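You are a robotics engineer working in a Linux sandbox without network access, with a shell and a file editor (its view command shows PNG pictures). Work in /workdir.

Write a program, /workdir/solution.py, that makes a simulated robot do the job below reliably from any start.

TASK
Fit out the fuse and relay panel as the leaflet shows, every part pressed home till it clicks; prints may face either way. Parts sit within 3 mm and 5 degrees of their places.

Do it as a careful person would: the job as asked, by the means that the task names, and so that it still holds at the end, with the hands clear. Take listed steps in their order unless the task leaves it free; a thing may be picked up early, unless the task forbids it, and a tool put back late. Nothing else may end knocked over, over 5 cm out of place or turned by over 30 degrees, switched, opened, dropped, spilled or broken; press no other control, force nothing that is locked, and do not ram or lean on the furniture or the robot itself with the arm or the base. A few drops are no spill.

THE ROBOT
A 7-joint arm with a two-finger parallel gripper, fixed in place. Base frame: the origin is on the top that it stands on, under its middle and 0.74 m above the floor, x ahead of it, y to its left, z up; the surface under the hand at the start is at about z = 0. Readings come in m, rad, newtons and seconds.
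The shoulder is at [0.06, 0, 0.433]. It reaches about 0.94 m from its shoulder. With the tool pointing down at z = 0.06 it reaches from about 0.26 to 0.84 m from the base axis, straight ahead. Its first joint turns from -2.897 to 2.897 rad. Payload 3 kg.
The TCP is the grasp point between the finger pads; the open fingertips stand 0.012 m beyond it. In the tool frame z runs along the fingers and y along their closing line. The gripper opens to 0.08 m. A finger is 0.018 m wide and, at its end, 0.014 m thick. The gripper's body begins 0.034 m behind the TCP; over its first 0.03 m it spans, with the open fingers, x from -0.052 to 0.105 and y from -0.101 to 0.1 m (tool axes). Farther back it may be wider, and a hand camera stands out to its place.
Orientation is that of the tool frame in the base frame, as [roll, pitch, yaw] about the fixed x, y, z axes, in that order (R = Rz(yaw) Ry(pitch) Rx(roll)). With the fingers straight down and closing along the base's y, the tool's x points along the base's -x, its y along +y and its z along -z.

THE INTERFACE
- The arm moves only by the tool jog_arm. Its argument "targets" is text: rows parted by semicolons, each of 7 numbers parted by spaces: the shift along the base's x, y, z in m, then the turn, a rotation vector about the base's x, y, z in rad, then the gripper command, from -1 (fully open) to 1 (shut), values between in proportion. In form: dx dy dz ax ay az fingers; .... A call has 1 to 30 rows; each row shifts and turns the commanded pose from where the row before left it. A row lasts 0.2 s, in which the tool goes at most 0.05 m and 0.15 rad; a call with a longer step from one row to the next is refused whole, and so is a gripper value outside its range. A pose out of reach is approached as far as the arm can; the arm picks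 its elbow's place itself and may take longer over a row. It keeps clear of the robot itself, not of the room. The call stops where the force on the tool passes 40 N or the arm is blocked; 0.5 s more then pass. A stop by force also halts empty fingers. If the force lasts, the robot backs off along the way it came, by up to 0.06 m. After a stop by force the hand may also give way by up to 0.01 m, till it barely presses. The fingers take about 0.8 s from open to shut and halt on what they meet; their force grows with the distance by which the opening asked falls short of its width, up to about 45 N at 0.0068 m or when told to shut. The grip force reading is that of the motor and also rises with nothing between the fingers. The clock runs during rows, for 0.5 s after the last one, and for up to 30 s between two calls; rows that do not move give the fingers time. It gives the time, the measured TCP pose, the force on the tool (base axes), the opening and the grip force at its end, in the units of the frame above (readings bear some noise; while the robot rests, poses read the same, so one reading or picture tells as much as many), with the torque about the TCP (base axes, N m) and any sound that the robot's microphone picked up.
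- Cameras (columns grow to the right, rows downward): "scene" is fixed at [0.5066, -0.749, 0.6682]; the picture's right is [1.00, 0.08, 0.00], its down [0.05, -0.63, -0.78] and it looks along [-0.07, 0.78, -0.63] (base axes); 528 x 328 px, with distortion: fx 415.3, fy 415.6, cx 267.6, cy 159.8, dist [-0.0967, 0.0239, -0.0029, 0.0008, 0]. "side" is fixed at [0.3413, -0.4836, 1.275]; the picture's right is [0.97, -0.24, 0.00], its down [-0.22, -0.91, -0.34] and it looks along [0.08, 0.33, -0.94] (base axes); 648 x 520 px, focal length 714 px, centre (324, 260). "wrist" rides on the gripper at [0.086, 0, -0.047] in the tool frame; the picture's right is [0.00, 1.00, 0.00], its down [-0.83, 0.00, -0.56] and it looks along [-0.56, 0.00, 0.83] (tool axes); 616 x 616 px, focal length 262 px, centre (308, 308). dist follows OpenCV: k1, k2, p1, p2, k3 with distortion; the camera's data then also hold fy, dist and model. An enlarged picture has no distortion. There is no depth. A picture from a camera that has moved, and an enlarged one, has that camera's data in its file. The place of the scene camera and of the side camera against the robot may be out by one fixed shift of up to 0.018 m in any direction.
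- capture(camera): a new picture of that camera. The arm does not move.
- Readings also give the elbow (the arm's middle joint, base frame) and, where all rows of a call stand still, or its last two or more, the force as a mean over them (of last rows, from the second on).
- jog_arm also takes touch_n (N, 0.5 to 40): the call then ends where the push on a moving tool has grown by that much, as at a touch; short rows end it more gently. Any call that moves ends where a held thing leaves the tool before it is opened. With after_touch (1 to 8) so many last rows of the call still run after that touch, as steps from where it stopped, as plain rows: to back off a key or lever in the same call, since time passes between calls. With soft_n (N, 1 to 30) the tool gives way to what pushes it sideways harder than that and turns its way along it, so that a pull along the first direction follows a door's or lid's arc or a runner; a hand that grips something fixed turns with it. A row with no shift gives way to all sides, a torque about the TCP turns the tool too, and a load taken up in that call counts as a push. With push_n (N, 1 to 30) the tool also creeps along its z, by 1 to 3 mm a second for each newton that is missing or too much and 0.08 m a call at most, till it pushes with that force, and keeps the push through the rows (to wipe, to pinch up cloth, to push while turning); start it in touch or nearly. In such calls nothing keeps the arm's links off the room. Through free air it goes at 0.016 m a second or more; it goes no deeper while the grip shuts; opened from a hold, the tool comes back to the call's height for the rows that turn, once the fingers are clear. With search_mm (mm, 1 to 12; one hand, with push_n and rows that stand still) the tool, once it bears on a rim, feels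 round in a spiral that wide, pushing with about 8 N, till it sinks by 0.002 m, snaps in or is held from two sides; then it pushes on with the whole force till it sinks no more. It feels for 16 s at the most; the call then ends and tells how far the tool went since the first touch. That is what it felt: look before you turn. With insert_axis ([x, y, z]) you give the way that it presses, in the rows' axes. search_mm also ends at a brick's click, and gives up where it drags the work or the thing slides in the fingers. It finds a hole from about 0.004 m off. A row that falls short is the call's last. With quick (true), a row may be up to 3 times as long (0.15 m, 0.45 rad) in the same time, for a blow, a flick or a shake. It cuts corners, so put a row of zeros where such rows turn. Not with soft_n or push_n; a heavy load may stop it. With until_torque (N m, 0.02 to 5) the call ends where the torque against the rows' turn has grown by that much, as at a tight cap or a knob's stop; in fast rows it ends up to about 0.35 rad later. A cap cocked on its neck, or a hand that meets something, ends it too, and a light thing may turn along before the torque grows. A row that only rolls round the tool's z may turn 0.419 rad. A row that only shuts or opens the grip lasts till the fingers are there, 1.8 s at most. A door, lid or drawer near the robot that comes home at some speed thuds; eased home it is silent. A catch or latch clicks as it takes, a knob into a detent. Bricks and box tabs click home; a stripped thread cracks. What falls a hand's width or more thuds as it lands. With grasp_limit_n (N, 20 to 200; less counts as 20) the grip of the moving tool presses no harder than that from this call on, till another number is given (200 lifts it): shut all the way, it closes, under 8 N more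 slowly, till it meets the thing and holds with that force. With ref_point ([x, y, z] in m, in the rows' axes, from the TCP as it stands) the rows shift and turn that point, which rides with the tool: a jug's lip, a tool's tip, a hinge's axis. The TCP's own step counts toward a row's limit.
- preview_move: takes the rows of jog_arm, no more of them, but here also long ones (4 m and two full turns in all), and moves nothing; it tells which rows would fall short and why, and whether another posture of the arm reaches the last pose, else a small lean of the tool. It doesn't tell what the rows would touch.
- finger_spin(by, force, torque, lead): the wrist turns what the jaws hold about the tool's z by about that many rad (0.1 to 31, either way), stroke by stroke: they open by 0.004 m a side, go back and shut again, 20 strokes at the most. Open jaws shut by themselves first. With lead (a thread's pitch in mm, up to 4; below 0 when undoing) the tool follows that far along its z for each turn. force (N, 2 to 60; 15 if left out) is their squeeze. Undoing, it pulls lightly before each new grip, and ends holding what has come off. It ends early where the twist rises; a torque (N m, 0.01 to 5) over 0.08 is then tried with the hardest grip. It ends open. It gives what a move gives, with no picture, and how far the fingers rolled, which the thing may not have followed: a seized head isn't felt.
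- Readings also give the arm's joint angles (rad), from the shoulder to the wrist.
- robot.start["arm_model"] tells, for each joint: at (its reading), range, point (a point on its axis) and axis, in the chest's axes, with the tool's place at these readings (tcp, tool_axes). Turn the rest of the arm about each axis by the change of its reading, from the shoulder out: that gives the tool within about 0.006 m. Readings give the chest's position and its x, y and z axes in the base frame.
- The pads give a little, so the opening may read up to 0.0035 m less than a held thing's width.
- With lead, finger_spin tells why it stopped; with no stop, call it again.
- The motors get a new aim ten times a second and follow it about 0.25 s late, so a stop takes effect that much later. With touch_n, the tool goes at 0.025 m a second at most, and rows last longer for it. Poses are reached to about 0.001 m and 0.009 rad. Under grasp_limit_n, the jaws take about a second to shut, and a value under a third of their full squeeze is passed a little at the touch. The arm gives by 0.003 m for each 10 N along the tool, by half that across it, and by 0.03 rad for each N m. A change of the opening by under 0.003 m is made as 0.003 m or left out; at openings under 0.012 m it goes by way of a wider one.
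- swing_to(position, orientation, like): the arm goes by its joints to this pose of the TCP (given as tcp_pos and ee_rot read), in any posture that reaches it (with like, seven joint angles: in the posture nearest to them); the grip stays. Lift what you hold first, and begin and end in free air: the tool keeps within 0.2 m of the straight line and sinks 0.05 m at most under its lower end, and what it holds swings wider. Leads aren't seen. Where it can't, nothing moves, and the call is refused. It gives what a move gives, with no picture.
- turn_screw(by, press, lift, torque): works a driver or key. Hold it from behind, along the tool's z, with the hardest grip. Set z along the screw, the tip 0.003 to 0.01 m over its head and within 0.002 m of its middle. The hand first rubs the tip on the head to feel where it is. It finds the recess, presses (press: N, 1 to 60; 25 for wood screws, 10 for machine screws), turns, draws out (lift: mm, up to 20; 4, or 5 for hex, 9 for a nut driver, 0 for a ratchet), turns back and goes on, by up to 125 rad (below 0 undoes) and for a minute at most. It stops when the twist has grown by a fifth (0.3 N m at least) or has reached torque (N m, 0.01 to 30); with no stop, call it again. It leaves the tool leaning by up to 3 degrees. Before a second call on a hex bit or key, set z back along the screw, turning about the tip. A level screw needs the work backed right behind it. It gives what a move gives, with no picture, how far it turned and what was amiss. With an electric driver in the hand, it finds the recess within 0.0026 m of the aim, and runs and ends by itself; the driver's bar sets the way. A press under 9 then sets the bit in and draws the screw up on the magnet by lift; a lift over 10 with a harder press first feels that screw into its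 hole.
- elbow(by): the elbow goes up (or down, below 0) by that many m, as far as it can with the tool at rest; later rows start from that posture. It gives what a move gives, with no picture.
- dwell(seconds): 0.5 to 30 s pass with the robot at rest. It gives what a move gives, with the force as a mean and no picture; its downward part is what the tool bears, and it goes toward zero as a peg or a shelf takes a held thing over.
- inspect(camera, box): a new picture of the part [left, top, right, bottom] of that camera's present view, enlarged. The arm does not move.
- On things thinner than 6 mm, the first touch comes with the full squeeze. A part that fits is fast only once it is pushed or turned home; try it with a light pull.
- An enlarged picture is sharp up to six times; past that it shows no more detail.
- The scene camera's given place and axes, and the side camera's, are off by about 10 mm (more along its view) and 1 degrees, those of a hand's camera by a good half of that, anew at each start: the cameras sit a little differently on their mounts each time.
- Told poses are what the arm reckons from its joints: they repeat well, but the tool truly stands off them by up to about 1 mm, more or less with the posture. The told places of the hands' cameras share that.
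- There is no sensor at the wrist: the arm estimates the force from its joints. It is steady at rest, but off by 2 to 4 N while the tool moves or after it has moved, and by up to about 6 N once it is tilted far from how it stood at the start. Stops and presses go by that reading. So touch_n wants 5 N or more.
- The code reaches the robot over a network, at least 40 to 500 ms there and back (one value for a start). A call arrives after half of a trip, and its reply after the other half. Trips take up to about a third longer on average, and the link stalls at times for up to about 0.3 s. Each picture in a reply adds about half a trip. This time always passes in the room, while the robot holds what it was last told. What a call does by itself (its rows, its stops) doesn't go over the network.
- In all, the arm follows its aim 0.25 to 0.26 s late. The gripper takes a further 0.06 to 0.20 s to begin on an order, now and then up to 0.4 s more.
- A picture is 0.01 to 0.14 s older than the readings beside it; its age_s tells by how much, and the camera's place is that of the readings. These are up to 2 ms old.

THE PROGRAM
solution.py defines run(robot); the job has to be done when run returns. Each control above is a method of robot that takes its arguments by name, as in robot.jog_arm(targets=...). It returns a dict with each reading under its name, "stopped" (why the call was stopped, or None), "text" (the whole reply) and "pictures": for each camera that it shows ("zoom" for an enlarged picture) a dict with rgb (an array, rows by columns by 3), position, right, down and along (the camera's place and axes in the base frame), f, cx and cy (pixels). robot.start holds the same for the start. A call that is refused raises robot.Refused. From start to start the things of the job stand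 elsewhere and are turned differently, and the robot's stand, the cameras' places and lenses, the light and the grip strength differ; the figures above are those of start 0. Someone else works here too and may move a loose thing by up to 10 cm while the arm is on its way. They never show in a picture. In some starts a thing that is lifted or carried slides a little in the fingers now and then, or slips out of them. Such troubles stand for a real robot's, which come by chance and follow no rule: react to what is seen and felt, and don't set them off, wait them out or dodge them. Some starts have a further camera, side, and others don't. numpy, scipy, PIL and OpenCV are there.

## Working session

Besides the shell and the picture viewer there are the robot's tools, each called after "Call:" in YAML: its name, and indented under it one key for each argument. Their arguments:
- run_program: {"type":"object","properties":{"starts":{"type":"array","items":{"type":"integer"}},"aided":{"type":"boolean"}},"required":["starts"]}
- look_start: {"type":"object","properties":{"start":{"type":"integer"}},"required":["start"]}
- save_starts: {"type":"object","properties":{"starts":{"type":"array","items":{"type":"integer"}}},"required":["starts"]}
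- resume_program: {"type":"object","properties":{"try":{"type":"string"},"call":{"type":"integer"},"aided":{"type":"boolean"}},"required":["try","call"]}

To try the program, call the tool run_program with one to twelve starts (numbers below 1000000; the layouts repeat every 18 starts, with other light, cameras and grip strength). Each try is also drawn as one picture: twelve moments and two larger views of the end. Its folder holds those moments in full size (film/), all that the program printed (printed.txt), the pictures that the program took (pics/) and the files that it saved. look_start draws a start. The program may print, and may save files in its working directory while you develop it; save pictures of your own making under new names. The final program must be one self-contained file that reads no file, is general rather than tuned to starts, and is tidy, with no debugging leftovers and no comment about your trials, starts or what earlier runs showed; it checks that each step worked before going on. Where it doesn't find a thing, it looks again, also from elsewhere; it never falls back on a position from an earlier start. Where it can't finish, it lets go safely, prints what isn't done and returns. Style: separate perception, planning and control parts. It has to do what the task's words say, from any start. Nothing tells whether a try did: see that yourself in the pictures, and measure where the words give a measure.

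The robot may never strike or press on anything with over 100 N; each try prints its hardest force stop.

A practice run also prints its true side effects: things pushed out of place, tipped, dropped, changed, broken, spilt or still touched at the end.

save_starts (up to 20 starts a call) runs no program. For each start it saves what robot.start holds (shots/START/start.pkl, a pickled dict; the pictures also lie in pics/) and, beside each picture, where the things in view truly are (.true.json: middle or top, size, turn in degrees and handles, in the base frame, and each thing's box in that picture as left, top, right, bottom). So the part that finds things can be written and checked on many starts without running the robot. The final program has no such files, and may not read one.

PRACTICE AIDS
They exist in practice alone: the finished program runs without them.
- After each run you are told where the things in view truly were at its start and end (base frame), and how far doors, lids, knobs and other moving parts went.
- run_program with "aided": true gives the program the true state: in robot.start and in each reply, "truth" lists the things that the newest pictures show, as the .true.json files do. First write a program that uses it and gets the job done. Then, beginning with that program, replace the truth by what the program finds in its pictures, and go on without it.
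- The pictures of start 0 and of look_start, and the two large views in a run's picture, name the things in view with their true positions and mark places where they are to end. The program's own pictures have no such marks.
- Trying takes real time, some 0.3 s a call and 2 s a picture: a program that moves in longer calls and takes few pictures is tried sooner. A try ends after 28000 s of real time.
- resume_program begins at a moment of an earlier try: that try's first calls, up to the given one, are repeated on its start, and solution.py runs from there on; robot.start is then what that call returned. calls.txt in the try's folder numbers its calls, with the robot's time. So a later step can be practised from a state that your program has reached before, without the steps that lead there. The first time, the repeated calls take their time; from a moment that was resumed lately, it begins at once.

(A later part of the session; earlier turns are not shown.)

Call:
run_program:
  starts: [0,12,8]
  aided: true

```text
start 0: the program ran to its end; ended at 1755 s after 880 calls; force stops 1, the hardest at 40 N; side effects: none; picture: runs/019_start0/film.png
truly, at the start (base frame, m): five amp fuse middle [0.329, 0.08, 0.01], turned -148.0 degrees; ten amp fuse middle [0.342, -0.192, 0.002], turned -68.0 degrees; twenty amp fuse middle [0.421, -0.141, 0.002], turned -166.0 degrees; fifteen amp fuse middle [0.556, -0.157, 0.01], turned 66.0 degrees; seven and a half amp fuse middle [0.325, -0.041, 0.002], turned 162.0 degrees; thirty amp fuse middle [0.346, 0.025, 0.01], turned 56.0 degrees; starter relay middle [0.469, -0.155, 0.01], turned 57.0 degrees; lamp relay middle [0.694, -0.126, 0.01], turned -146.0 degrees; flasher unit middle [0.574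, 0.013, 0.013], turned 63.0 degrees; ignition unit middle [0.719, -0.157, 0.015], turned 36.0 degrees; diode block middle [0.779, -0.089, 0.007], turned -49.0 degrees; test port bung middle [0.554, -0.268, 0.009], turned 1.0 degrees; fuse cover middle [0.406, 0.129, 0.018], turned 121.0 degrees; leaflet middle [0.654, 0.191, 0.133], turned -52.0 degrees; fuse parts board middle [0.354, 0.116, 0.009], turned -56.0 degrees; freeze spray can middle [0.396, 0.537, 0.103], turned -37.0 degrees
truly, at the end (base frame, m): five amp fuse middle [0.449, -0.014, 0.04], turned 135.0 degrees; ten amp fuse middle [0.462, -0.027, 0.039], turned 135.0 degrees; twenty amp fuse middle [0.476, -0.04, 0.04], turned 135.0 degrees; fifteen amp fuse middle [0.489, -0.054, 0.04], turned -45.0 degrees; seven and a half amp fuse middle [0.503, -0.067, 0.04], turned -45.0 degrees; thirty amp fuse middle [0.516, -0.081, 0.039], turned -45.0 degrees; starter relay middle [0.485, 0.021, 0.044], turned -45.0 degrees; lamp relay middle [0.512, -0.006, 0.044], turned -45.0 degrees; flasher unit middle [0.54, -0.034, 0.047], turned -45.0 degrees; ignition unit middle [0.578, -0.071, 0.051], turned 135.0 degrees; diode block middle [0.539, -0.1, 0.043], turned 135.0 degrees; test port bung middle [0.558, -0.12, 0.036], turned -84.0 degrees; fuse cover middle [0.482, -0.048, 0.044], turned 134.0 degrees; relay parts board middle [0.671, -0.238, 0.01], turned -42.0 degrees; leaflet middle [0.654, 0.191, 0.133], turned -52.0 degrees; fuse parts board middle [0.353, 0.116, 0.009], turned -56.0 degrees

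start 12: the program ran to its end; ended at 1384 s after 849 calls; force stops 1, the hardest at 40 N; side effects: none; picture: runs/019_start12/film.png
truly, at the start (base frame, m): five amp fuse middle [0.198, -0.29, 0.002], turned 30.0 degrees; ten amp fuse middle [0.47, -0.134, 0.002], turned 54.0 degrees; twenty amp fuse middle [0.416, -0.357, 0.002], turned 177.0 degrees; fifteen amp fuse middle [0.2, -0.202, 0.002], turned -78.0 degrees; seven and a half amp fuse middle [0.41, -0.097, 0.002], turned -78.0 degrees; thirty amp fuse middle [0.439, -0.268, 0.002], turned -117.0 degrees; starter relay middle [0.363, -0.685, 0.018], turned 81.0 degrees; lamp relay middle [0.27, -0.541, 0.01], turned 66.0 degrees; flasher unit middle [0.17, -0.386, 0.013], turned -59.0 degrees; ignition unit middle [0.225, -0.417, 0.011], turned 77.0 degrees; diode block middle [0.44, -0.654, 0.007], turned 27.0 degrees; test port bung middle [0.165, -0.706, 0.009], turned 41.0 degrees; fuse cover middle [0.31, -0.04, 0.015], turned -134.0 degrees; freeze spray can middle [0.66, 0.1, 0.103], turned -82.0 degrees; fuse parts board middle [0.3, -0.16, 0.009], turned -90.0 degrees; leaflet middle [0.601, -0.412, 0.133], turned -95.0 degrees
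truly, at the end (base frame, m): five amp fuse middle [0.308, -0.327, 0.039], turned -90.0 degrees; ten amp fuse middle [0.308, -0.346, 0.04], turned 90.0 degrees; twenty amp fuse middle [0.307, -0.365, 0.04], turned -90.0 degrees; fifteen amp fuse middle [0.308, -0.384, 0.039], turned -90.0 degrees; seven and a half amp fuse middle [0.308, -0.403, 0.039], turned -90.0 degrees; thirty amp fuse middle [0.308, -0.422, 0.039], turned -90.0 degrees; starter relay middle [0.358, -0.328, 0.044], turned -90.0 degrees; lamp relay middle [0.358, -0.366, 0.044], turned -89.0 degrees; flasher unit middle [0.358, -0.406, 0.047], turned -90.0 degrees; ignition unit middle [0.358, -0.459, 0.051], turned 90.0 degrees; diode block middle [0.31, -0.452, 0.043], turned 88.0 degrees; test port bung middle [0.31, -0.479, 0.036], turned -86.0 degrees; fuse cover middle [0.307, -0.374, 0.044], turned 90.0 degrees; relay parts board middle [0.309, -0.657, 0.01], turned -105.0 degrees; leaflet middle [0.601, -0.412, 0.133], turned -95.0 degrees; fuse parts board middle [0.3, -0.16, 0.009], turned -90.0 degrees

start 8: the program ran to its end; ended at 1539 s after 862 calls; force stops 2, the hardest at 40 N; side effects: none; picture: runs/019_start8/film.png
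truly, at the start (base frame, m): five amp fuse middle [0.248, -0.046, 0.002], turned 94.0 degrees; ten amp fuse middle [0.158, -0.337, 0.002], turned -160.0 degrees; twenty amp fuse middle [0.067, -0.267, 0.002], turned -65.0 degrees; fifteen amp fuse middle [0.129, -0.416, 0.002], turned -116.0 degrees; seven and a half amp fuse middle [0.37, -0.279, 0.002], turned -19.0 degrees; thirty amp fuse middle [0.116, -0.319, 0.002], turned 104.0 degrees; starter relay middle [0.371, -0.718, 0.01], turned -127.0 degrees; lamp relay middle [0.177, -0.541, 0.015], turned -172.0 degrees; flasher unit middle [0.258, -0.687, 0.017], turned -22.0 degrees; ignition unit middle [0.244, -0.794, 0.011], turned 80.0 degrees; diode block middle [0.168, -0.738, 0.007], turned 117.0 degrees; test port bung middle [0.169, -0.489, 0.009], turned 118.0 degrees; fuse cover middle [0.421, -0.137, 0.01], turned 118.0 degrees; leaflet middle [0.54, -0.449, 0.133], turned -90.0 degrees; fuse parts board middle [0.25, -0.16, 0.009], turned -90.0 degrees; relay parts board middle [0.145, -0.637, 0.01], turned -55.0 degrees
truly, at the end (base frame, m): five amp fuse middle [0.257, -0.327, 0.04], turned 90.0 degrees; ten amp fuse middle [0.257, -0.346, 0.04], turned -90.0 degrees; twenty amp fuse middle [0.257, -0.365, 0.04], turned 90.0 degrees; fifteen amp fuse middle [0.257, -0.384, 0.04], turned -90.0 degrees; seven and a half amp fuse middle [0.256, -0.403, 0.039], turned -90.0 degrees; thirty amp fuse middle [0.256, -0.422, 0.039], turned -90.0 degrees; starter relay middle [0.308, -0.328, 0.044], turned 90.0 degrees; lamp relay middle [0.308, -0.366, 0.044], turned 90.0 degrees; flasher unit middle [0.308, -0.406, 0.047], turned -90.0 degrees; ignition unit middle [0.308, -0.459, 0.051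], turned 90.0 degrees; diode block middle [0.26, -0.452, 0.043], turned 90.0 degrees; test port bung middle [0.26, -0.479, 0.037], turned -108.0 degrees; fuse cover middle [0.257, -0.374, 0.044], turned 91.0 degrees; relay parts board middle [0.141, -0.638, 0.01], turned -53.0 degrees; leaflet middle [0.54, -0.449, 0.133], turned -90.0 degrees; fuse parts board middle [0.25, -0.16, 0.009], turned -90.0 degrees
```

```bash
cd /workdir; cat runs/019_start0/log.txt | cut -c1-200; cat runs/019_start0/printed.txt | head
```

```text
[ 166   28] #56 stock 2 missing []
[ 208   29] #64 examine 20 A fuse True 0.82 [  -1.  -129.7    2.3] [-0.    1.    0.04] err [-0.   0.2  0. ] tilt 88/87
[ 209   30] #64 take 20 A fuse move cost 1.7 lean 0->0 closing [1. 0. 0.] [ 0.  10.4  6.9]
[ 220   30] #69  sight [0.1 0.  0. ] 0.0
[ 224   30] #70  down 0.5 [ 0.2 -0.2  0.6  0.1  0.   0.1]
[ 232   30] #72  took 17.9 of 19.1
[ 268   31] #84 examine 20 A fuse True 0.82 [ 100.4 -280.2    2.3] [0.   1.   0.04] err [0.6 0.2 0. ] tilt 88/87
[ 268   31] #84 take 20 A fuse FIT cost 3.0 lean 50->38 closing [1. 0. 0.] [ 0.  12.8 13. ]
[ 279   31] #89  sight [0.1 0.  0. ] 0.1
[ 283   31] #90  down 0.2 [-0.2 -0.2  0.7 -0.  -0.1 -0. ]
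[ 290   31] #92  took 17.9 of 19.1
[ 310   31] #98  panel [-0.   0.1 -0.2 -0.   0.   0. ]
[ 316   32] #100  held 0.77 [ 0.3  0.4 -0.8 -0.2 -0.2 -0.1] err [0.6 0.1 1.4] tilt 0/1
[ 323   32] #101  insert [0. 0.] left 0.4 [ 0.3 -2.2 14.9] 17.9
[ 348   32] #109 jog_arm ['heard: snap']
[ 348   32] #109  press 18 left 1.2 [ 1.3 -2.   2.3] clicks 1
[ 351   32] #110 DONE 20 A fuse
[ 370   33] #118 examine 10 A fuse True 0.92 [ -25.3 -222.4    2.3] [-0.    1.    0.04] err [0.5 0.6 0. ] tilt 88/87
[ 370   33] #118 take 10 A fuse FIT cost 3.1 lean 47->41 closing [ 1.  0. -0.] [ 0.  13.  13.1]
[ 386   33] #124  sight [-0.1 -0.3  0. ] 0.1
[ 391   33] #125  down 0.0 [-0.2 -0.2  0.6  0.  -0.1  0. ]
[ 398   33] #127  took 17.9 of 19.1
[ 419   33] #132  panel [ 0.  -0.2  0.1 -0.   0.  -0. ]
[ 426   33] #134  held 0.54 [ 0.3 -1.8 -0.9 -8.7 -0.2 -0. ] err [-1.7  1.7  1.4] tilt 0/6
[ 433   33] #135  insert [0. 0.] left 3.8 [ 0.5 -2.9  2.5] 17.9
[ 442   33] #137  insert [1. 0.] left 4.1 [-0.4 -2.7  1.4] 17.9
[ 450   33] #139  insert [-1.  0.] left 4.0 [ 0.2 -2.8  0.4] 17.9
[ 457   33] #141  insert [0. 1.] left 3.8 [ 1.8 -2.2  3.4] 17.9
[ 465   33] #143  insert [ 0. -1.] left 3.9 [ 1.  -1.3  1.2] 17.9
[ 473   33] #145  insert [2. 0.] left 4.0 [ 1.2 -3.2  1.6] 17.9
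[ 480   33] #147  insert [-2.  0.] left 4.1 [-1.3 -0.8  1.5] 17.9
[ 488   33] #149  start TROUBLE the 10 A fuse would not go in
[ 548   34] #167 examine 10 A fuse True 0.90 [ -24.3 -222.3    2.3] [0.   1.   0.04] err [0.3 1.  0. ] tilt 88/87
[ 548   34] #167 take 10 A fuse FIT cost 3.1 lean 47->41 closing [1. 0. 0.] [ 0.  13.  13.1]
[ 563   34] #173  sight [-0.1 -0.1  0. ] 0.1
[ 568   34] #174  down 0.2 [-0.2 -0.   0.6  0.  -0.1  0. ]
[ 574   34] #176  took 17.9 of 19.1
[ 596   34] #181  panel [-0.   0.  -0.3  0.   0.  -0. ]
[ 602   34] #183  held 0.76 [ 0.3  0.8 -0.8  0.8 -0.1  0.1] err [ 0.8 -0.2  0.4] tilt 0/1
[ 611   34] #184  insert [0. 0.] left 0.5 [-1.9 -3.3 14.4] 17.9
[ 634   34] #192 jog_arm ['heard: snap']
[ 634   34] #192  press 18 left 0.9 [-0.4 -1.4  0.9] clicks 1
[ 637   34] #193 DONE 10 A fuse
[ 660   35] #203 examine 5 A fuse True 0.80 [-223.6  -38.    10.3] [0.   1.   0.04] err [-0.2  0.6  0. ] tilt 88/87
[ 660   36] #203 take 5 A fuse move cost 3.8 lean 2->2 closing [-0. -0. -1.] [-0.4 11.1  3. ]
[ 676   36] #209  sight [-0.   0.3  0. ] 0.4
[ 682   36] #210  down 0.6 [ 0.3  0.5  0.5  0.   0.1 -0.2]
[ 691   36] #212  took 18.2 of 19.0
[ 747   37] #228 examine 5 A fuse True 0.62 [ 100.3 -280.1    2.3] [0.   1.   0.04] err [ 0.6 -0.2  0. ] tilt 88/87
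[ 747   37] #228 take 5 A fuse FIT cost 2.9 lean 47->41 closing [1. 0. 0.] [ 0.  13.  11.6]
[ 760   37] #233  sight [ 0.2 -0.1  0. ] 0.5
[ 764   37] #234  down 0.2 [-0.6  0.3  0.2 -0.1  0.  -0.1]
[ 771   37] #236  took 18.2 of 19.1
[ 794   37] #241  panel [-0.  -0.1 -0.3  0.   0.  -0. ]
[ 801   37] #243  held 0.54 [ 0.3 -1.6 -0.6 -0.3 -0.1  0.2] err [1.  0.4 0.6] tilt 0/1
[ 811   37] #244 jog_arm ['stops so far: 1, the hardest at 40 N', 'stopped in row 16: the force on the tool passed its limit at 40 N (the readings are from after the stop); the commanded pose is now t
[ 811   37] #244  insert [0. 0.] left -0.7 [ 0.4 -1.4  1.3] 18.2
[ 813   37] #245 jog_arm ['stops so far: 1, the hardest at 40 N']
[ 816   37] #246 jog_arm ['stops so far: 1, the hardest at 40 N']
[ 817   37] #247 jog_arm ['stops so far: 1, the hardest at 40 N']
[ 819   37] #248 swing_to ['stops so far: 1, the hardest at 40 N']
[ 821   37] #249 swing_to ['stops so far: 1, the hardest at 40 N']
[ 824   37] #250 swing_to ['stops so far: 1, the hardest at 40 N']
[ 826   37] #251 jog_arm ['stops so far: 1, the hardest at 40 N']
[ 832   37] #252 jog_arm ['heard: snap', 'stops so far: 1, the hardest at 40 N']
[ 832   37] #252  press 18 left 1.0 [-0.2 -1.8  3. ] clicks 1
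[ 836   37] #253 jog_arm ['stops so far: 1, the hardest at 40 N']
[ 836   37] #253 DONE 5 A fuse
[ 839   37] #254 swing_to ['stops so far: 1, the hardest at 40 N']
[ 843   37] #256 swing_to ['stops so far: 1, the hardest at 40 N']
[ 846   37] #257 swing_to ['stops so far: 1, the hardest at 40 N']
[ 850   37] #259 swing_to ['stops so far: 1, the hardest at 40 N']
[ 853   37] #260 swing_to ['stops so far: 1, the hardest at 40 N']
[ 855   38] #261 examine 15 A fuse True 0.57 [105.2 -50.4  10.3] [-0.    1.    0.04] err [0.5 0.9 0. ] tilt 88/87
[ 855   38] #261 take 15 A fuse move cost 2.3 lean 0->0 closing [-1. -0. -0.] [ 0.  10.1 15.4]
[ 858   38] #262 jog_arm ['stops so far: 1, the hardest at 40 N']
[ 860   38] #263 swing_to ['stops so far: 1, the hardest at 40 N']
[ 863   38] #264 jog_arm ['stops so far: 1, the hardest at 40 N']
[ 865   38] #265  sight [0.  0.3 0. ] -0.4
[ 869   38] #266 jog_arm ['stops so far: 1, the hardest at 40 N']
[ 869   38] #266  down 0.2 [ 0.7 -0.4  0.6 -0.2 -0.1 -0.3]
[ 872   38] #267 jog_arm ['stops so far: 1, the hardest at 40 N']
[ 877   38] #268 jog_arm ['stops so far: 1, the hardest at 40 N']
[ 877   38] #268  took 17.9 of 19.1
[ 882   38] #269 swing_to ['stops so far: 1, the hardest at 40 N']
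[ 886   38] #270 jog_arm ['stops so far: 1, the hardest at 40 N']
[ 892   38] #271 jog_arm ['stops so far: 1, the hardest at 40 N']
[ 894   38] #272 jog_arm ['stops so far: 1, the hardest at 40 N']
[ 897   38] #273 jog_arm ['stops so far: 1, the hardest at 40 N']
[ 900   38] #274 swing_to ['stops so far: 1, the hardest at 40 N']
[ 904   39] #276 swing_to ['stops so far: 1, the hardest at 40 N']
[ 909   39] #278 swing_to ['stops so far: 1, the hardest at 40 N']
[ 911   39] #279 examine 15 A fuse True 0.57 [ 100.1 -279.     2.3] [0.   1.   0.04] err [-0.1  0.2  0. ] tilt 88/87
[ 911   39] #279 take 15 A fuse FIT cost 3.0 lean 52->36 closing [1. 0. 0.] [ 0.  12.7 13. ]
[ 913   39] #280 jog_arm ['stops so far: 1, the hardest at 40 N']
[ 915   39] #281 swing_to ['stops so far: 1, the hardest at 40 N']
[ 918   39] #282 swing_to ['stops so far: 1, the hardest at 40 N']
[ 921   39] #283 jog_arm ['stops so far: 1, the hardest at 40 N']
[ 922   39] #284  sight [ 0.1 -0.   0. ] 0.1
[ 927   39] #285 jog_arm ['stops so far: 1, the hardest at 40 N']
[ 927   39] #285  down 0.1 [-0.5  0.4  0.3  0.2 -0.1  0. ]
[ 929   39] #286 jog_arm ['stops so far: 1, the hardest at 40 N']
[ 935   39] #287 jog_arm ['stops so far: 1, the hardest at 40 N']
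[ 935   39] #287  took 18.2 of 19.1
[ 940   39] #288 swing_to ['stops so far: 1, the hardest at 40 N']
[ 944   39] #289 swing_to ['stops so far: 1, the hardest at 40 N']
[ 950   39] #290 swing_to ['stops so far: 1, the hardest at 40 N']
[ 954   39] #291 swing_to ['stops so far: 1, the hardest at 40 N']
[ 956   40] #292  panel [-0.1  0.  -0.2  0.   0.   0. ]
[ 961   40] #293 jog_arm ['stops so far: 1, the hardest at 40 N']
[ 963   40] #294  held 0.72 [ 0.2 -0.6 -0.6 -2.2 -0.1  0.1] err [ 0.9 -0.2  1.2] tilt 0/3
[ 971   40] #295 jog_arm ['stops so far: 1, the hardest at 40 N']
[ 971   40] #295  insert [0. 0.] left 0.5 [-0.5  0.7 12.4] 17.9
[ 975   40] #296 jog_arm ['stops so far: 1, the hardest at 40 N']
[ 978   40] #297 jog_arm ['stops so far: 1, the hardest at 40 N']
[ 980   40] #298 jog_arm ['stops so far: 1, the hardest at 40 N']
[ 982   40] #299 swing_to ['stops so far: 1, the hardest at 40 N']
[ 984   40] #300 jog_arm ['stops so far: 1, the hardest at 40 N']
[ 991   40] #301 jog_arm ['heard: snap', 'stops so far: 1, the hardest at 40 N']
[ 991   40] #301  press 18 left 0.9 [ 0.4 -2.3  2.5] clicks 1
[ 995   40] #302 jog_arm ['stops so far: 1, the hardest at 40 N']
[ 995   40] #302 DONE 15 A fuse
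[ 998   40] #303 swing_to ['stops so far: 1, the hardest at 40 N']
[1002   40] #305 swing_to ['stops so far: 1, the hardest at 40 N']
[1005   40] #306 swing_to ['stops so far: 1, the hardest at 40 N']
[1009   40] #308 swing_to ['stops so far: 1, the hardest at 40 N']
[1011   41] #309 examine 7.5 A fuse True 0.75 [-138.5 -127.3    2.3] [-0.    1.    0.04] err [0.4 0.9 0. ] tilt 88/87
[1011   41] #309 take 7.5 A fuse move cost 1.7 lean 0->0 closing [-1. -0. -0.] [ 0.  10.5  5.4]
[1014   41] #310 jog_arm ['stops so far: 1, the hardest at 40 N']
[1017   41] #311 swing_to ['stops so far: 1, the hardest at 40 N']
[1020   41] #312 swing_to ['stops so far: 1, the hardest at 40 N']
[1023   41] #313 swing_to ['stops so far: 1, the hardest at 40 N']
[1025   41] #314 jog_arm ['stops so far: 1, the hardest at 40 N']
[1027   41] #315  sight [ 0.  -0.2  0. ] -0.1
[1032   41] #316 jog_arm ['stops so far: 1, the hardest at 40 N']
[1032   41] #316  down 0.6 [ 0.2 -0.1  0.6 -0.   0.  -0.1]
[1034   41] #317 jog_arm ['stops so far: 1, the hardest at 40 N']
[1039   41] #318 jog_arm ['stops so far: 1, the hardest at 40 N']
[1039   41] #318  took 17.9 of 19.1
[1043   41] #319 swing_to ['stops so far: 1, the hardest at 40 N']
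[1049   41] #320 swing_to ['stops so far: 1, the hardest at 40 N']
[1054   41] #321 swing_to ['stops so far: 1, the hardest at 40 N']
[1057   41] #322 jog_arm ['stops so far: 1, the hardest at 40 N']
[1064   41] #323 jog_arm ['stops so far: 1, the hardest at 40 N']
[1066   41] #324 jog_arm ['stops so far: 1, the hardest at 40 N']
[1069   41] #325 jog_arm ['stops so far: 1, the hardest at 40 N']
[1071   41] #326 swing_to ['stops so far: 1, the hardest at 40 N']
[1076   41] #328 swing_to ['stops so far: 1, the hardest at 40 N']
[1078   41] #329 swing_to ['stops so far: 1, the hardest at 40 N']
[1082   41] #331 swing_to ['stops so far: 1, the hardest at 40 N']
[1085   41] #332 swing_to ['stops so far: 1, the hardest at 40 N']
[1087   42] #333 examine 7.5 A fuse True 0.76 [ 100.3 -159.     2.3] [-0.    1.    0.04] err [-0.2  0.1  0. ] tilt 88/87
[1087   42] #333 take 7.5 A fuse FIT cost 3.0 lean 52->36 closing [ 1.  0. -0.] [ 0.  12.7 13. ]
[1089   42] #334 jog_arm ['stops so far: 1, the hardest at 40 N']
[1092   42] #335 swing_to ['stops so far: 1, the hardest at 40 N']
[1095   42] #336 swing_to ['stops so far: 1, the hardest at 40 N']
[1097   42] #337 jog_arm ['stops so far: 1, the hardest at 40 N']
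[1099   42] #338  sight [0.2 0.1 0. ] 0.1
[1104   42] #339 jog_arm ['stops so far: 1, the hardest at 40 N']
[1104   42] #339  down 0.2 [-0.9  0.1 -0.2 -0.1  0.3  0.1]
[1106   42] #340 jog_arm ['stops so far: 1, the hardest at 40 N']
[1111   42] #341 jog_arm ['stops so far: 1, the hardest at 40 N']
[1111   42] #341  took 18.2 of 19.1
[1116   42] #342 swing_to ['stops so far: 1, the hardest at 40 N']
[1120   42] #343 swing_to ['stops so far: 1, the hardest at 40 N']
[1125   42] #344 swing_to ['stops so far: 1, the hardest at 40 N']
[1129   42] #345 swing_to ['stops so far: 1, the hardest at 40 N']
[1132   42] #346  panel [-0.1 -0.  -0.   0.   0.   0. ]
[1136   42] #347 jog_arm ['stops so far: 1, the hardest at 40 N']
[1138   42] #348  held 0.66 [ 0.3  1.1  0.6 -1.6  0.1  0. ] err [-0.   1.2 -0.6] tilt 0/1
[1148   42] #349 jog_arm ['stops so far: 1, the hardest at 40 N']
[1148   42] #349  insert [0. 0.] left -0.5 [-3.6 -0.8 12.5] 18.2
[1152   42] #350 jog_arm ['stops so far: 1, the hardest at 40 N']
[1154   42] #351 jog_arm ['stops so far: 1, the hardest at 40 N']
[1156   42] #352 jog_arm ['stops so far: 1, the hardest at 40 N']
[1158   42] #353 swing_to ['stops so far: 1, the hardest at 40 N']
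[1160   42] #354 jog_arm ['stops so far: 1, the hardest at 40 N']
[1167   42] #355 jog_arm ['heard: snap', 'stops so far: 1, the hardest at 40 N']
[1167   42] #355  press 18 left 1.0 [ 1.9 -2.3  2.3] clicks 1
[1170   42] #356 jog_arm ['stops so far: 1, the hardest at 40 N']
[1170   42] #356 DONE 7.5 A fuse
[1173   42] #357 swing_to ['stops so far: 1, the hardest at 40 N']
[1177   43] #359 swing_to ['stops so far: 1, the hardest at 40 N']
[1180   43] #360 swing_to ['stops so far: 1, the hardest at 40 N']
[1184   43] #362 swing_to ['stops so far: 1, the hardest at 40 N']
[1186   43] #363 examine 30 A fuse True 0.78 [-172.1  -70.6   10.3] [0.   1.   0.04] err [-0.3  0.5  0. ] tilt 88/87
[1186   43] #363 take 30 A fuse FIT cost 3.2 lean 52->36 closing [1. 0. 0.] [ 0.  12.6 14.5]
[1189   43] #364 jog_arm ['stops so far: 1, the hardest at 40 N']
[1191   43] #365 swing_to ['stops so far: 1, the hardest at 40 N']
[1193   43] #366 swing_to ['stops so far: 1, the hardest at 40 N']
[1194   43] #367 swing_to ['stops so far: 1, the hardest at 40 N']
[1196   43] #368 jog_arm ['stops so far: 1, the hardest at 40 N']
[1197   43] #369  sight [0.2 0.4 0. ] 0.0
[1203   43] #370 jog_arm ['stops so far: 1, the hardest at 40 N']
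[1203   43] #370  down -0.0 [-0.8  0.6  0.  -0.1 -0.  -0. ]
[1207   43] #371 jog_arm ['stops so far: 1, the hardest at 40 N']
[1211   43] #372 jog_arm ['stops so far: 1, the hardest at 40 N']
[1211   43] #372  took 17.9 of 19.1
[1216   43] #373 swing_to ['stops so far: 1, the hardest at 40 N']
[1222   43] #374 swing_to ['stops so far: 1, the hardest at 40 N']
[1227   43] #375 swing_to ['stops so far: 1, the hardest at 40 N']
[1229   44] #376  panel [-0.1 -0.1 -0.2  0.  -0.  -0. ]
[1232   44] #377 jog_arm ['stops so far: 1, the hardest at 40 N']
[1234   44] #378  held 0.71 [ 0.  -0.1  0.7  1.4  0.   0. ] err [ 0.2  0.3 -0.7] tilt 0/2
[1243   44] #379 jog_arm ['stops so far: 1, the hardest at 40 N']
[1243   44] #379  insert [0. 0.] left -0.5 [-4.2  0.   9.8] 17.9
[1247   44] #380 jog_arm ['stops so far: 1, the hardest at 40 N']
[1250   44] #381 jog_arm ['stops so far: 1, the hardest at 40 N']
[1252   44] #382 jog_arm ['stops so far: 1, the hardest at 40 N']
[1255   44] #383 swing_to ['stops so far: 1, the hardest at 40 N']
[1258   44] #384 jog_arm ['stops so far: 1, the hardest at 40 N']
[1264   44] #385 jog_arm ['heard: snap', 'stops so far: 1, the hardest at 40 N']
[1264   44] #385  press 18 left 0.8 [ 0.2 -0.5  2.4] clicks 1
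[1267   44] #386 jog_arm ['stops so far: 1, the hardest at 40 N']
[1267   44] #386 DONE 30 A fuse
[1270   44] #387 swing_to ['stops so far: 1, the hardest at 40 N']
[1272   44] #388 swing_to ['stops so far: 1, the hardest at 40 N']
[1276   44] #390 swing_to ['stops so far: 1, the hardest at 40 N']
[1279   44] #391 swing_to ['stops so far: 1, the hardest at 40 N']
[1282   44] #392 swing_to ['stops so far: 1, the hardest at 40 N']
[1287   44] #394 swing_to ['stops so far: 1, the hardest at 40 N']
[1289   44] #395 swing_to ['stops so far: 1, the hardest at 40 N']
[1291   44] #396 examine fuse cover True 0.17 [-204.    48.5   18. ] [-0.  0.  1.] err [ 0.6  0.5 -0.2] tilt 0/0
< truncated lines 225-507 >
...dest at 40 N']
[2071   61] #652 swing_to ['stops so far: 1, the hardest at 40 N']
[2073   62] #653 examine flasher unit True 0.26 [ 100.3 -279.5   13. ] [-1. -0.  0.] err [ 0.6  0.4 -0.2] tilt 90/90
[2074   62] #653 take flasher unit FIT cost 0.7 lean 52->38 closing [-0.  1.  0.] [-2.3  0.  21.5]
[2075   62] #654 jog_arm ['stops so far: 1, the hardest at 40 N']
[2077   62] #655 swing_to ['stops so far: 1, the hardest at 40 N']
[2079   62] #656 swing_to ['stops so far: 1, the hardest at 40 N']
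[2080   62] #657 jog_arm ['stops so far: 1, the hardest at 40 N']
[2081   62] #658  sight [-0.9  0.3  0. ] 1.2
[2085   62] #659 jog_arm ['stops so far: 1, the hardest at 40 N']
[2085   62] #659  down 0.2 [-0.2 -0.4  0.7 -0.2  0.1  0.2]
[2087   62] #660 jog_arm ['stops so far: 1, the hardest at 40 N']
[2091   62] #661 jog_arm ['stops so far: 1, the hardest at 40 N']
[2091   62] #661  took 25.3 of 26.0
[2095   62] #662 swing_to ['stops so far: 1, the hardest at 40 N']
[2099   62] #663 swing_to ['stops so far: 1, the hardest at 40 N']
[2103   62] #664 swing_to ['stops so far: 1, the hardest at 40 N']
[2104   62] #665  panel [-0. -0.  0.  0.  0.  0.]
[2107   62] #666 jog_arm ['stops so far: 1, the hardest at 40 N']
[2108   62] #667  held 0.27 [ 4.  -0.1  0.  -0.1  5.5  0.2] err [-0.3  1.3  0.6] tilt 0/0
[2117   62] #668 jog_arm ['stops so far: 1, the hardest at 40 N']
[2117   62] #668  insert [0. 0.] left -0.5 [-0.6 -3.4  7.7] 25.3
[2120   62] #669 jog_arm ['stops so far: 1, the hardest at 40 N']
[2122   62] #670 jog_arm ['stops so far: 1, the hardest at 40 N']
[2123   62] #671 jog_arm ['stops so far: 1, the hardest at 40 N']
[2125   62] #672 swing_to ['stops so far: 1, the hardest at 40 N']
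[2127   62] #673 jog_arm ['stops so far: 1, the hardest at 40 N']
[2133   62] #674 jog_arm ['heard: snap', 'stops so far: 1, the hardest at 40 N']
[2133   62] #674  press 18 left -0.4 [ 0.6 -2.  -0.3] clicks 1
[2135   62] #675 jog_arm ['stops so far: 1, the hardest at 40 N']
[2135   62] #675 DONE flasher unit
[2137   62] #676 swing_to ['stops so far: 1, the hardest at 40 N']
[2141   62] #678 swing_to ['stops so far: 1, the hardest at 40 N']
[2143   62] #679 swing_to ['stops so far: 1, the hardest at 40 N']
[2145   62] #680 swing_to ['stops so far: 1, the hardest at 40 N']
[2148   62] #682 swing_to ['stops so far: 1, the hardest at 40 N']
[2150   63] #683 examine ignition unit True 0.51 [224.9  67.5  14.8] [-0.18  0.98  0.02] err [ 0.7  0.4 -0.5] tilt 89/88
[2151   64] #683 take ignition unit move cost 0.9 lean 10->1 closing [-1. -0. -0.] [ 0.   5.1 19.9]
[2155   64] #684 jog_arm ['stops so far: 1, the hardest at 40 N']
[2157   64] #685 swing_to ['stops so far: 1, the hardest at 40 N']
[2160   64] #686 swing_to ['stops so far: 1, the hardest at 40 N']
[2161   64] #687 jog_arm ['stops so far: 1, the hardest at 40 N']
[2162   64] #688  sight [-0.6  0.2  0. ] 0.7
[2165   64] #689 jog_arm ['stops so far: 1, the hardest at 40 N']
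[2165   64] #689  down 0.0 [-0.3  0.4 -0.6  0.1  0.  -0.1]
[2168   64] #690 jog_arm ['stops so far: 1, the hardest at 40 N']
[2172   64] #691 jog_arm ['stops so far: 1, the hardest at 40 N']
[2172   64] #691  took 45.4 of 46.1
[2176   64] #692 swing_to ['stops so far: 1, the hardest at 40 N']
[2179   64] #693 swing_to ['stops so far: 1, the hardest at 40 N']
[2183   64] #694 jog_arm ['stops so far: 1, the hardest at 40 N']
[2189   64] #695 jog_arm ['stops so far: 1, the hardest at 40 N']
[2192   64] #696 jog_arm ['stops so far: 1, the hardest at 40 N']
[2194   64] #697 jog_arm ['stops so far: 1, the hardest at 40 N']
[2196   65] #698 swing_to ['stops so far: 1, the hardest at 40 N']
[2200   65] #700 swing_to ['stops so far: 1, the hardest at 40 N']
[2201   65] #701 swing_to ['stops so far: 1, the hardest at 40 N']
[2204   65] #703 swing_to ['stops so far: 1, the hardest at 40 N']
[2206   65] #704 swing_to ['stops so far: 1, the hardest at 40 N']
[2208   66] #705 examine ignition unit True 0.49 [  99.8 -119.6   11. ] [-0.  1. -0.] err [ 0.2  0.4 -0.2] tilt 90/90
[2208   66] #705 take ignition unit FIT cost 0.9 lean 47->43 closing [ 1.  0. -0.] [ 0.   4.6 29.5]
[2210   66] #706 jog_arm ['stops so far: 1, the hardest at 40 N']
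[2212   66] #707 swing_to ['stops so far: 1, the hardest at 40 N']
[2214   66] #708 swing_to ['stops so far: 1, the hardest at 40 N']
[2217   66] #709 jog_arm ['stops so far: 1, the hardest at 40 N']
[2219   66] #710  sight [-0.1 -0.1  0. ] -0.2
[2223   66] #711 jog_arm ['stops so far: 1, the hardest at 40 N']
[2223   66] #711  down 0.3 [-0.8 -0.  -0.   0.  -0.1  0.1]
[2226   66] #712 jog_arm ['stops so far: 1, the hardest at 40 N']
[2231   66] #713 jog_arm ['stops so far: 1, the hardest at 40 N']
[2231   66] #713  took 45.4 of 46.0
[2236   66] #714 swing_to ['stops so far: 1, the hardest at 40 N']
[2242   66] #715 swing_to ['stops so far: 1, the hardest at 40 N']
[2247   66] #716 swing_to ['stops so far: 1, the hardest at 40 N']
[2249   66] #717  panel [-0. -0.  0.  0.  0.  0.]
[2253   66] #718 jog_arm ['stops so far: 1, the hardest at 40 N']
[2255   66] #719  held 0.40 [ 0.1 -1.1  0.3  1.8 -0.2  0.2] err [ 0.5  0.3 -0.1] tilt 0/0
[2264   66] #720 jog_arm ['stops so far: 1, the hardest at 40 N']
[2264   66] #720  insert [0. 0.] left 2.6 [-1.3 -3.5  0.4] 45.4
[2266   66] #721 jog_arm ['stops so far: 1, the hardest at 40 N']
[2269   66] #722 jog_arm ['stops so far: 1, the hardest at 40 N']
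[2270   66] #723 jog_arm ['stops so far: 1, the hardest at 40 N']
[2273   66] #724 swing_to ['stops so far: 1, the hardest at 40 N']
[2276   66] #725 swing_to ['stops so far: 1, the hardest at 40 N']
[2278   66] #726 jog_arm ['stops so far: 1, the hardest at 40 N']
[2284   66] #727 jog_arm ['stops so far: 1, the hardest at 40 N']
[2284   66] #727  press 18 left 1.0 [ 0.1 -2.3  3.7] clicks 0
[2290   66] #728 jog_arm ['heard: snap', 'stops so far: 1, the hardest at 40 N']
[2290   66] #728  press 27 left -0.3 [ 0.7 -2.3  0.4] clicks 1
[2293   66] #729 jog_arm ['stops so far: 1, the hardest at 40 N']
[2293   66] #729 DONE ignition unit
[2295   66] #730 swing_to ['stops so far: 1, the hardest at 40 N']
[2299   66] #732 swing_to ['stops so far: 1, the hardest at 40 N']
[2301   66] #733 swing_to ['stops so far: 1, the hardest at 40 N']
[2305   66] #735 swing_to ['stops so far: 1, the hardest at 40 N']
[2308   66] #736 swing_to ['stops so far: 1, the hardest at 40 N']
[2310   66] #737 swing_to ['stops so far: 1, the hardest at 40 N']
[2312   67] #738 examine diode block True 0.49 [213.4 153.4   6.5] [0. 1. 0.] err [ 0.2  0.4 -0.7] tilt 90/90
[2312   67] #738 take diode block FIT cost 2.4 lean 44->46 closing [1. 0. 0.] [ 0.   9.2 30.5]
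[2314   67] #739 jog_arm ['stops so far: 1, the hardest at 40 N']
[2317   67] #740 swing_to ['stops so far: 1, the hardest at 40 N']
[2319   67] #741 jog_arm ['stops so far: 1, the hardest at 40 N']
[2321   67] #742  sight [0. 0. 0.] -0.3
[2325   67] #743 jog_arm ['stops so far: 1, the hardest at 40 N']
[2325   67] #743  down 0.3 [-0.7  1.1  0.1 -0.1 -0.2  0.1]
[2327   67] #744 jog_arm ['stops so far: 1, the hardest at 40 N']
[2331   67] #745 jog_arm ['stops so far: 1, the hardest at 40 N']
[2331   67] #745  took 17.0 of 18.0
[2335   67] #746 swing_to ['stops so far: 1, the hardest at 40 N']
[2340   67] #747 swing_to ['stops so far: 1, the hardest at 40 N']
[2343   67] #748 swing_to ['heard: thud', 'stops so far: 1, the hardest at 40 N', 'stopped: the held thing left the tool; the commanded pose is now the measured one']
[2343   67] #748  travel TROUBLE a swing was stopped
[2343   67] #748  start TROUBLE a swing was stopped
[2345   67] #749 swing_to ['stops so far: 1, the hardest at 40 N']
[2347   67] #750 swing_to ['stops so far: 1, the hardest at 40 N']
[2349   67] #751 swing_to ['stops so far: 1, the hardest at 40 N']
[2351   67] #752 jog_arm ['stops so far: 1, the hardest at 40 N']
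[2355   67] #753 jog_arm ['stops so far: 1, the hardest at 40 N']
[2357   67] #754 jog_arm ['stops so far: 1, the hardest at 40 N']
[2360   67] #755 jog_arm ['stops so far: 1, the hardest at 40 N']
[2362   67] #756 swing_to ['stops so far: 1, the hardest at 40 N']
[2367   67] #758 swing_to ['stops so far: 1, the hardest at 40 N']
[2369   67] #759 swing_to ['stops so far: 1, the hardest at 40 N']
[2373   67] #761 swing_to ['stops so far: 1, the hardest at 40 N']
[2375   67] #762 swing_to ['stops so far: 1, the hardest at 40 N']
[2376   68] #763 examine diode block False 0.49 [213.4 153.4   6.5] [0. 1. 0.] err [62.3 35.5  0.3] tilt 90/90
[2379   68] #764 jog_arm ['stops so far: 1, the hardest at 40 N']
[2381   68] #765 swing_to ['stops so far: 1, the hardest at 40 N']
[2392   68] #771 swing_to ['stops so far: 1, the hardest at 40 N']
[2402   68] #777 swing_to ['stops so far: 1, the hardest at 40 N']
[2413   69] #783 swing_to ['stops so far: 1, the hardest at 40 N']
[2424   69] #789 swing_to ['stops so far: 1, the hardest at 40 N']
[2434   69] #795 swing_to ['stops so far: 1, the hardest at 40 N']
[2436   69] #796 swing_to ['stops so far: 1, the hardest at 40 N']
[2448   75] #801 stock 2 missing []
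[2456   75] #802 swing_to ['stops so far: 1, the hardest at 40 N']
[2461   75] #804 swing_to ['stops so far: 1, the hardest at 40 N']
[2463   75] #805 swing_to ['stops so far: 1, the hardest at 40 N']
[2467   75] #807 swing_to ['stops so far: 1, the hardest at 40 N']
[2468   75] #808 examine diode block True 0.61 [197.3  85.2   6.5] [-0.  1. -0.] err [ 0.3 -0.   0.3] tilt 90/90
[2469   76] #808 take diode block move cost 0.9 lean 0->0 closing [-1. -0. -0.] [ 0.   6.3 12.5]
[2471   76] #809 jog_arm ['stops so far: 1, the hardest at 40 N']
[2473   76] #810 swing_to ['stops so far: 1, the hardest at 40 N']
[2475   76] #811 jog_arm ['stops so far: 1, the hardest at 40 N']
[2476   76] #812  sight [0.1 0.  0. ] 0.2
[2479   76] #813 jog_arm ['stops so far: 1, the hardest at 40 N']
[2479   76] #813  down 0.6 [-0.5 -0.4  0.6  0.   0.1 -0.1]
[2480   76] #814 jog_arm ['stops so far: 1, the hardest at 40 N']
[2483   76] #815 jog_arm ['stops so far: 1, the hardest at 40 N']
[2483   76] #815  took 17.3 of 18.0
[2488   76] #816 swing_to ['stops so far: 1, the hardest at 40 N']
[2491   76] #817 jog_arm ['stops so far: 1, the hardest at 40 N']
[2498   76] #818 jog_arm ['stops so far: 1, the hardest at 40 N']
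[2499   76] #819 jog_arm ['stops so far: 1, the hardest at 40 N']
[2502   76] #820 jog_arm ['stops so far: 1, the hardest at 40 N']
[2503   76] #821 swing_to ['stops so far: 1, the hardest at 40 N']
[2507   76] #823 swing_to ['stops so far: 1, the hardest at 40 N']
[2509   76] #824 swing_to ['stops so far: 1, the hardest at 40 N']
[2512   76] #826 swing_to ['stops so far: 1, the hardest at 40 N']
[2514   76] #827 swing_to ['stops so far: 1, the hardest at 40 N']
[2516   77] #828 examine diode block True 0.55 [  99.5 -120.1    6.5] [0. 1. 0.] err [ 0.8  1.  -0.7] tilt 90/90
[2516   77] #828 take diode block FIT cost 2.4 lean 44->46 closing [1. 0. 0.] [ 0.   9.2 30.5]
[2519   77] #829 swing_to ['stops so far: 1, the hardest at 40 N']
[2522   77] #830 swing_to ['stops so far: 1, the hardest at 40 N']
[2524   77] #831 jog_arm ['stops so far: 1, the hardest at 40 N']
[2525   77] #832  sight [-0.2 -0.3  0. ] 0.1
[2530   77] #833 jog_arm ['stops so far: 1, the hardest at 40 N']
[2530   77] #833  down 0.4 [-0.   0.2  0.8 -0.1  0.  -0.3]
[2532   77] #834 jog_arm ['stops so far: 1, the hardest at 40 N']
[2536   77] #835 jog_arm ['stops so far: 1, the hardest at 40 N']
[2536   77] #835  took 17.0 of 18.0
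[2541   77] #836 swing_to ['stops so far: 1, the hardest at 40 N']
[2545   77] #837 swing_to ['stops so far: 1, the hardest at 40 N']
[2548   77] #838 swing_to ['stops so far: 1, the hardest at 40 N']
[2550   77] #839  panel [ 0.1 -0.  -0.2 -0.  -0.  -0. ]
[2553   77] #840 jog_arm ['stops so far: 1, the hardest at 40 N']
[2555   77] #841  held 0.47 [ 0.1 -1.3 -0.1  6.8 -0.1  0. ] err [ 0.   0.3 -0.1] tilt 0/0
[2560   77] #842 jog_arm ['stops so far: 1, the hardest at 40 N']
[2560   77] #842  insert [0. 0.] left -1.1 [-0.4 -3.2  7.7] 17.0
[2563   77] #843 jog_arm ['stops so far: 1, the hardest at 40 N']
[2565   77] #844 jog_arm ['stops so far: 1, the hardest at 40 N']
[2567   77] #845 jog_arm ['stops so far: 1, the hardest at 40 N']
[2569   77] #846 swing_to ['stops so far: 1, the hardest at 40 N']
[2572   77] #847 swing_to ['stops so far: 1, the hardest at 40 N']
[2574   77] #848 jog_arm ['stops so far: 1, the hardest at 40 N']
[2579   77] #849 jog_arm ['heard: snap', 'stops so far: 1, the hardest at 40 N']
[2579   77] #849  press 18 left -0.3 [ 0.3 -1.3  0.9] clicks 1
[2582   77] #850 jog_arm ['stops so far: 1, the hardest at 40 N']
[2582   77] #850 DONE diode block
[2584   77] #851 swing_to ['stops so far: 1, the hardest at 40 N']
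[2588   78] #853 swing_to ['stops so far: 1, the hardest at 40 N']
[2591   78] #854 swing_to ['stops so far: 1, the hardest at 40 N']
[2595   78] #856 swing_to ['stops so far: 1, the hardest at 40 N']
[2597   78] #857 examine test port bung True 0.65 [ 181.4 -127.7    8.5] [ 0.  1. -0.] err [ 0.4  0.4 -0.7] tilt 90/90
[2597   78] #857 take test port bung FIT cost 2.0 lean 52->38 closing [ 1. -0.  0.] [ 0.   6.8 11.8]
[2599   78] #858 jog_arm ['stops so far: 1, the hardest at 40 N']
[2601   78] #859 swing_to ['stops so far: 1, the hardest at 40 N']
[2604   78] #860 swing_to ['stops so far: 1, the hardest at 40 N']
[2606   78] #861 swing_to ['stops so far: 1, the hardest at 40 N']
[2608   78] #862 jog_arm ['stops so far: 1, the hardest at 40 N']
[2610   78] #863  sight [0.2 0.1 0. ] -0.0
[2615   79] #864 jog_arm ['stops so far: 1, the hardest at 40 N']
[2615   79] #864  down 0.3 [-0.6 -0.2  0.2  0.   0.1  0.1]
[2617   79] #865 jog_arm ['stops so far: 1, the hardest at 40 N']
[2621   79] #866 jog_arm ['stops so far: 1, the hardest at 40 N']
[2621   79] #866  took 14.1 of 17.0
[2626   79] #867 swing_to ['stops so far: 1, the hardest at 40 N']
[2631   79] #868 swing_to ['stops so far: 1, the hardest at 40 N']
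[2635   79] #869 swing_to ['stops so far: 1, the hardest at 40 N']
[2637   79] #870  panel [-0.1 -0.1 -0.2 -0.  -0.  -0. ]
[2641   79] #871 jog_arm ['stops so far: 1, the hardest at 40 N']
[2643   79] #872  held 0.34 [ 0.1 -1.7  0.7 -1.3 -0.1 -0. ] err [ 0.2  1.4 -0.3] tilt 0/0
[2650   79] #873 jog_arm ['stops so far: 1, the hardest at 40 N']
[2650   79] #873  insert [0. 0.] left -0.6 [-3.2 -1.1  8.4] 15.7
[2652   79] #874 jog_arm ['stops so far: 1, the hardest at 40 N']
[2654   79] #875 jog_arm ['stops so far: 1, the hardest at 40 N']
[2655   79] #876 jog_arm ['stops so far: 1, the hardest at 40 N']
[2657   79] #877 swing_to ['stops so far: 1, the hardest at 40 N']
[2659   79] #878 jog_arm ['stops so far: 1, the hardest at 40 N']
[2664   79] #879 jog_arm ['heard: snap', 'stops so far: 1, the hardest at 40 N']
[2664   79] #879  press 18 left -0.9 [ 1.2 -2.   1.8] clicks 1
[2667   79] #880 jog_arm ['stops so far: 1, the hardest at 40 N']
[2667   79] #880 DONE test port bung
[2667   79] end 880 435768
```

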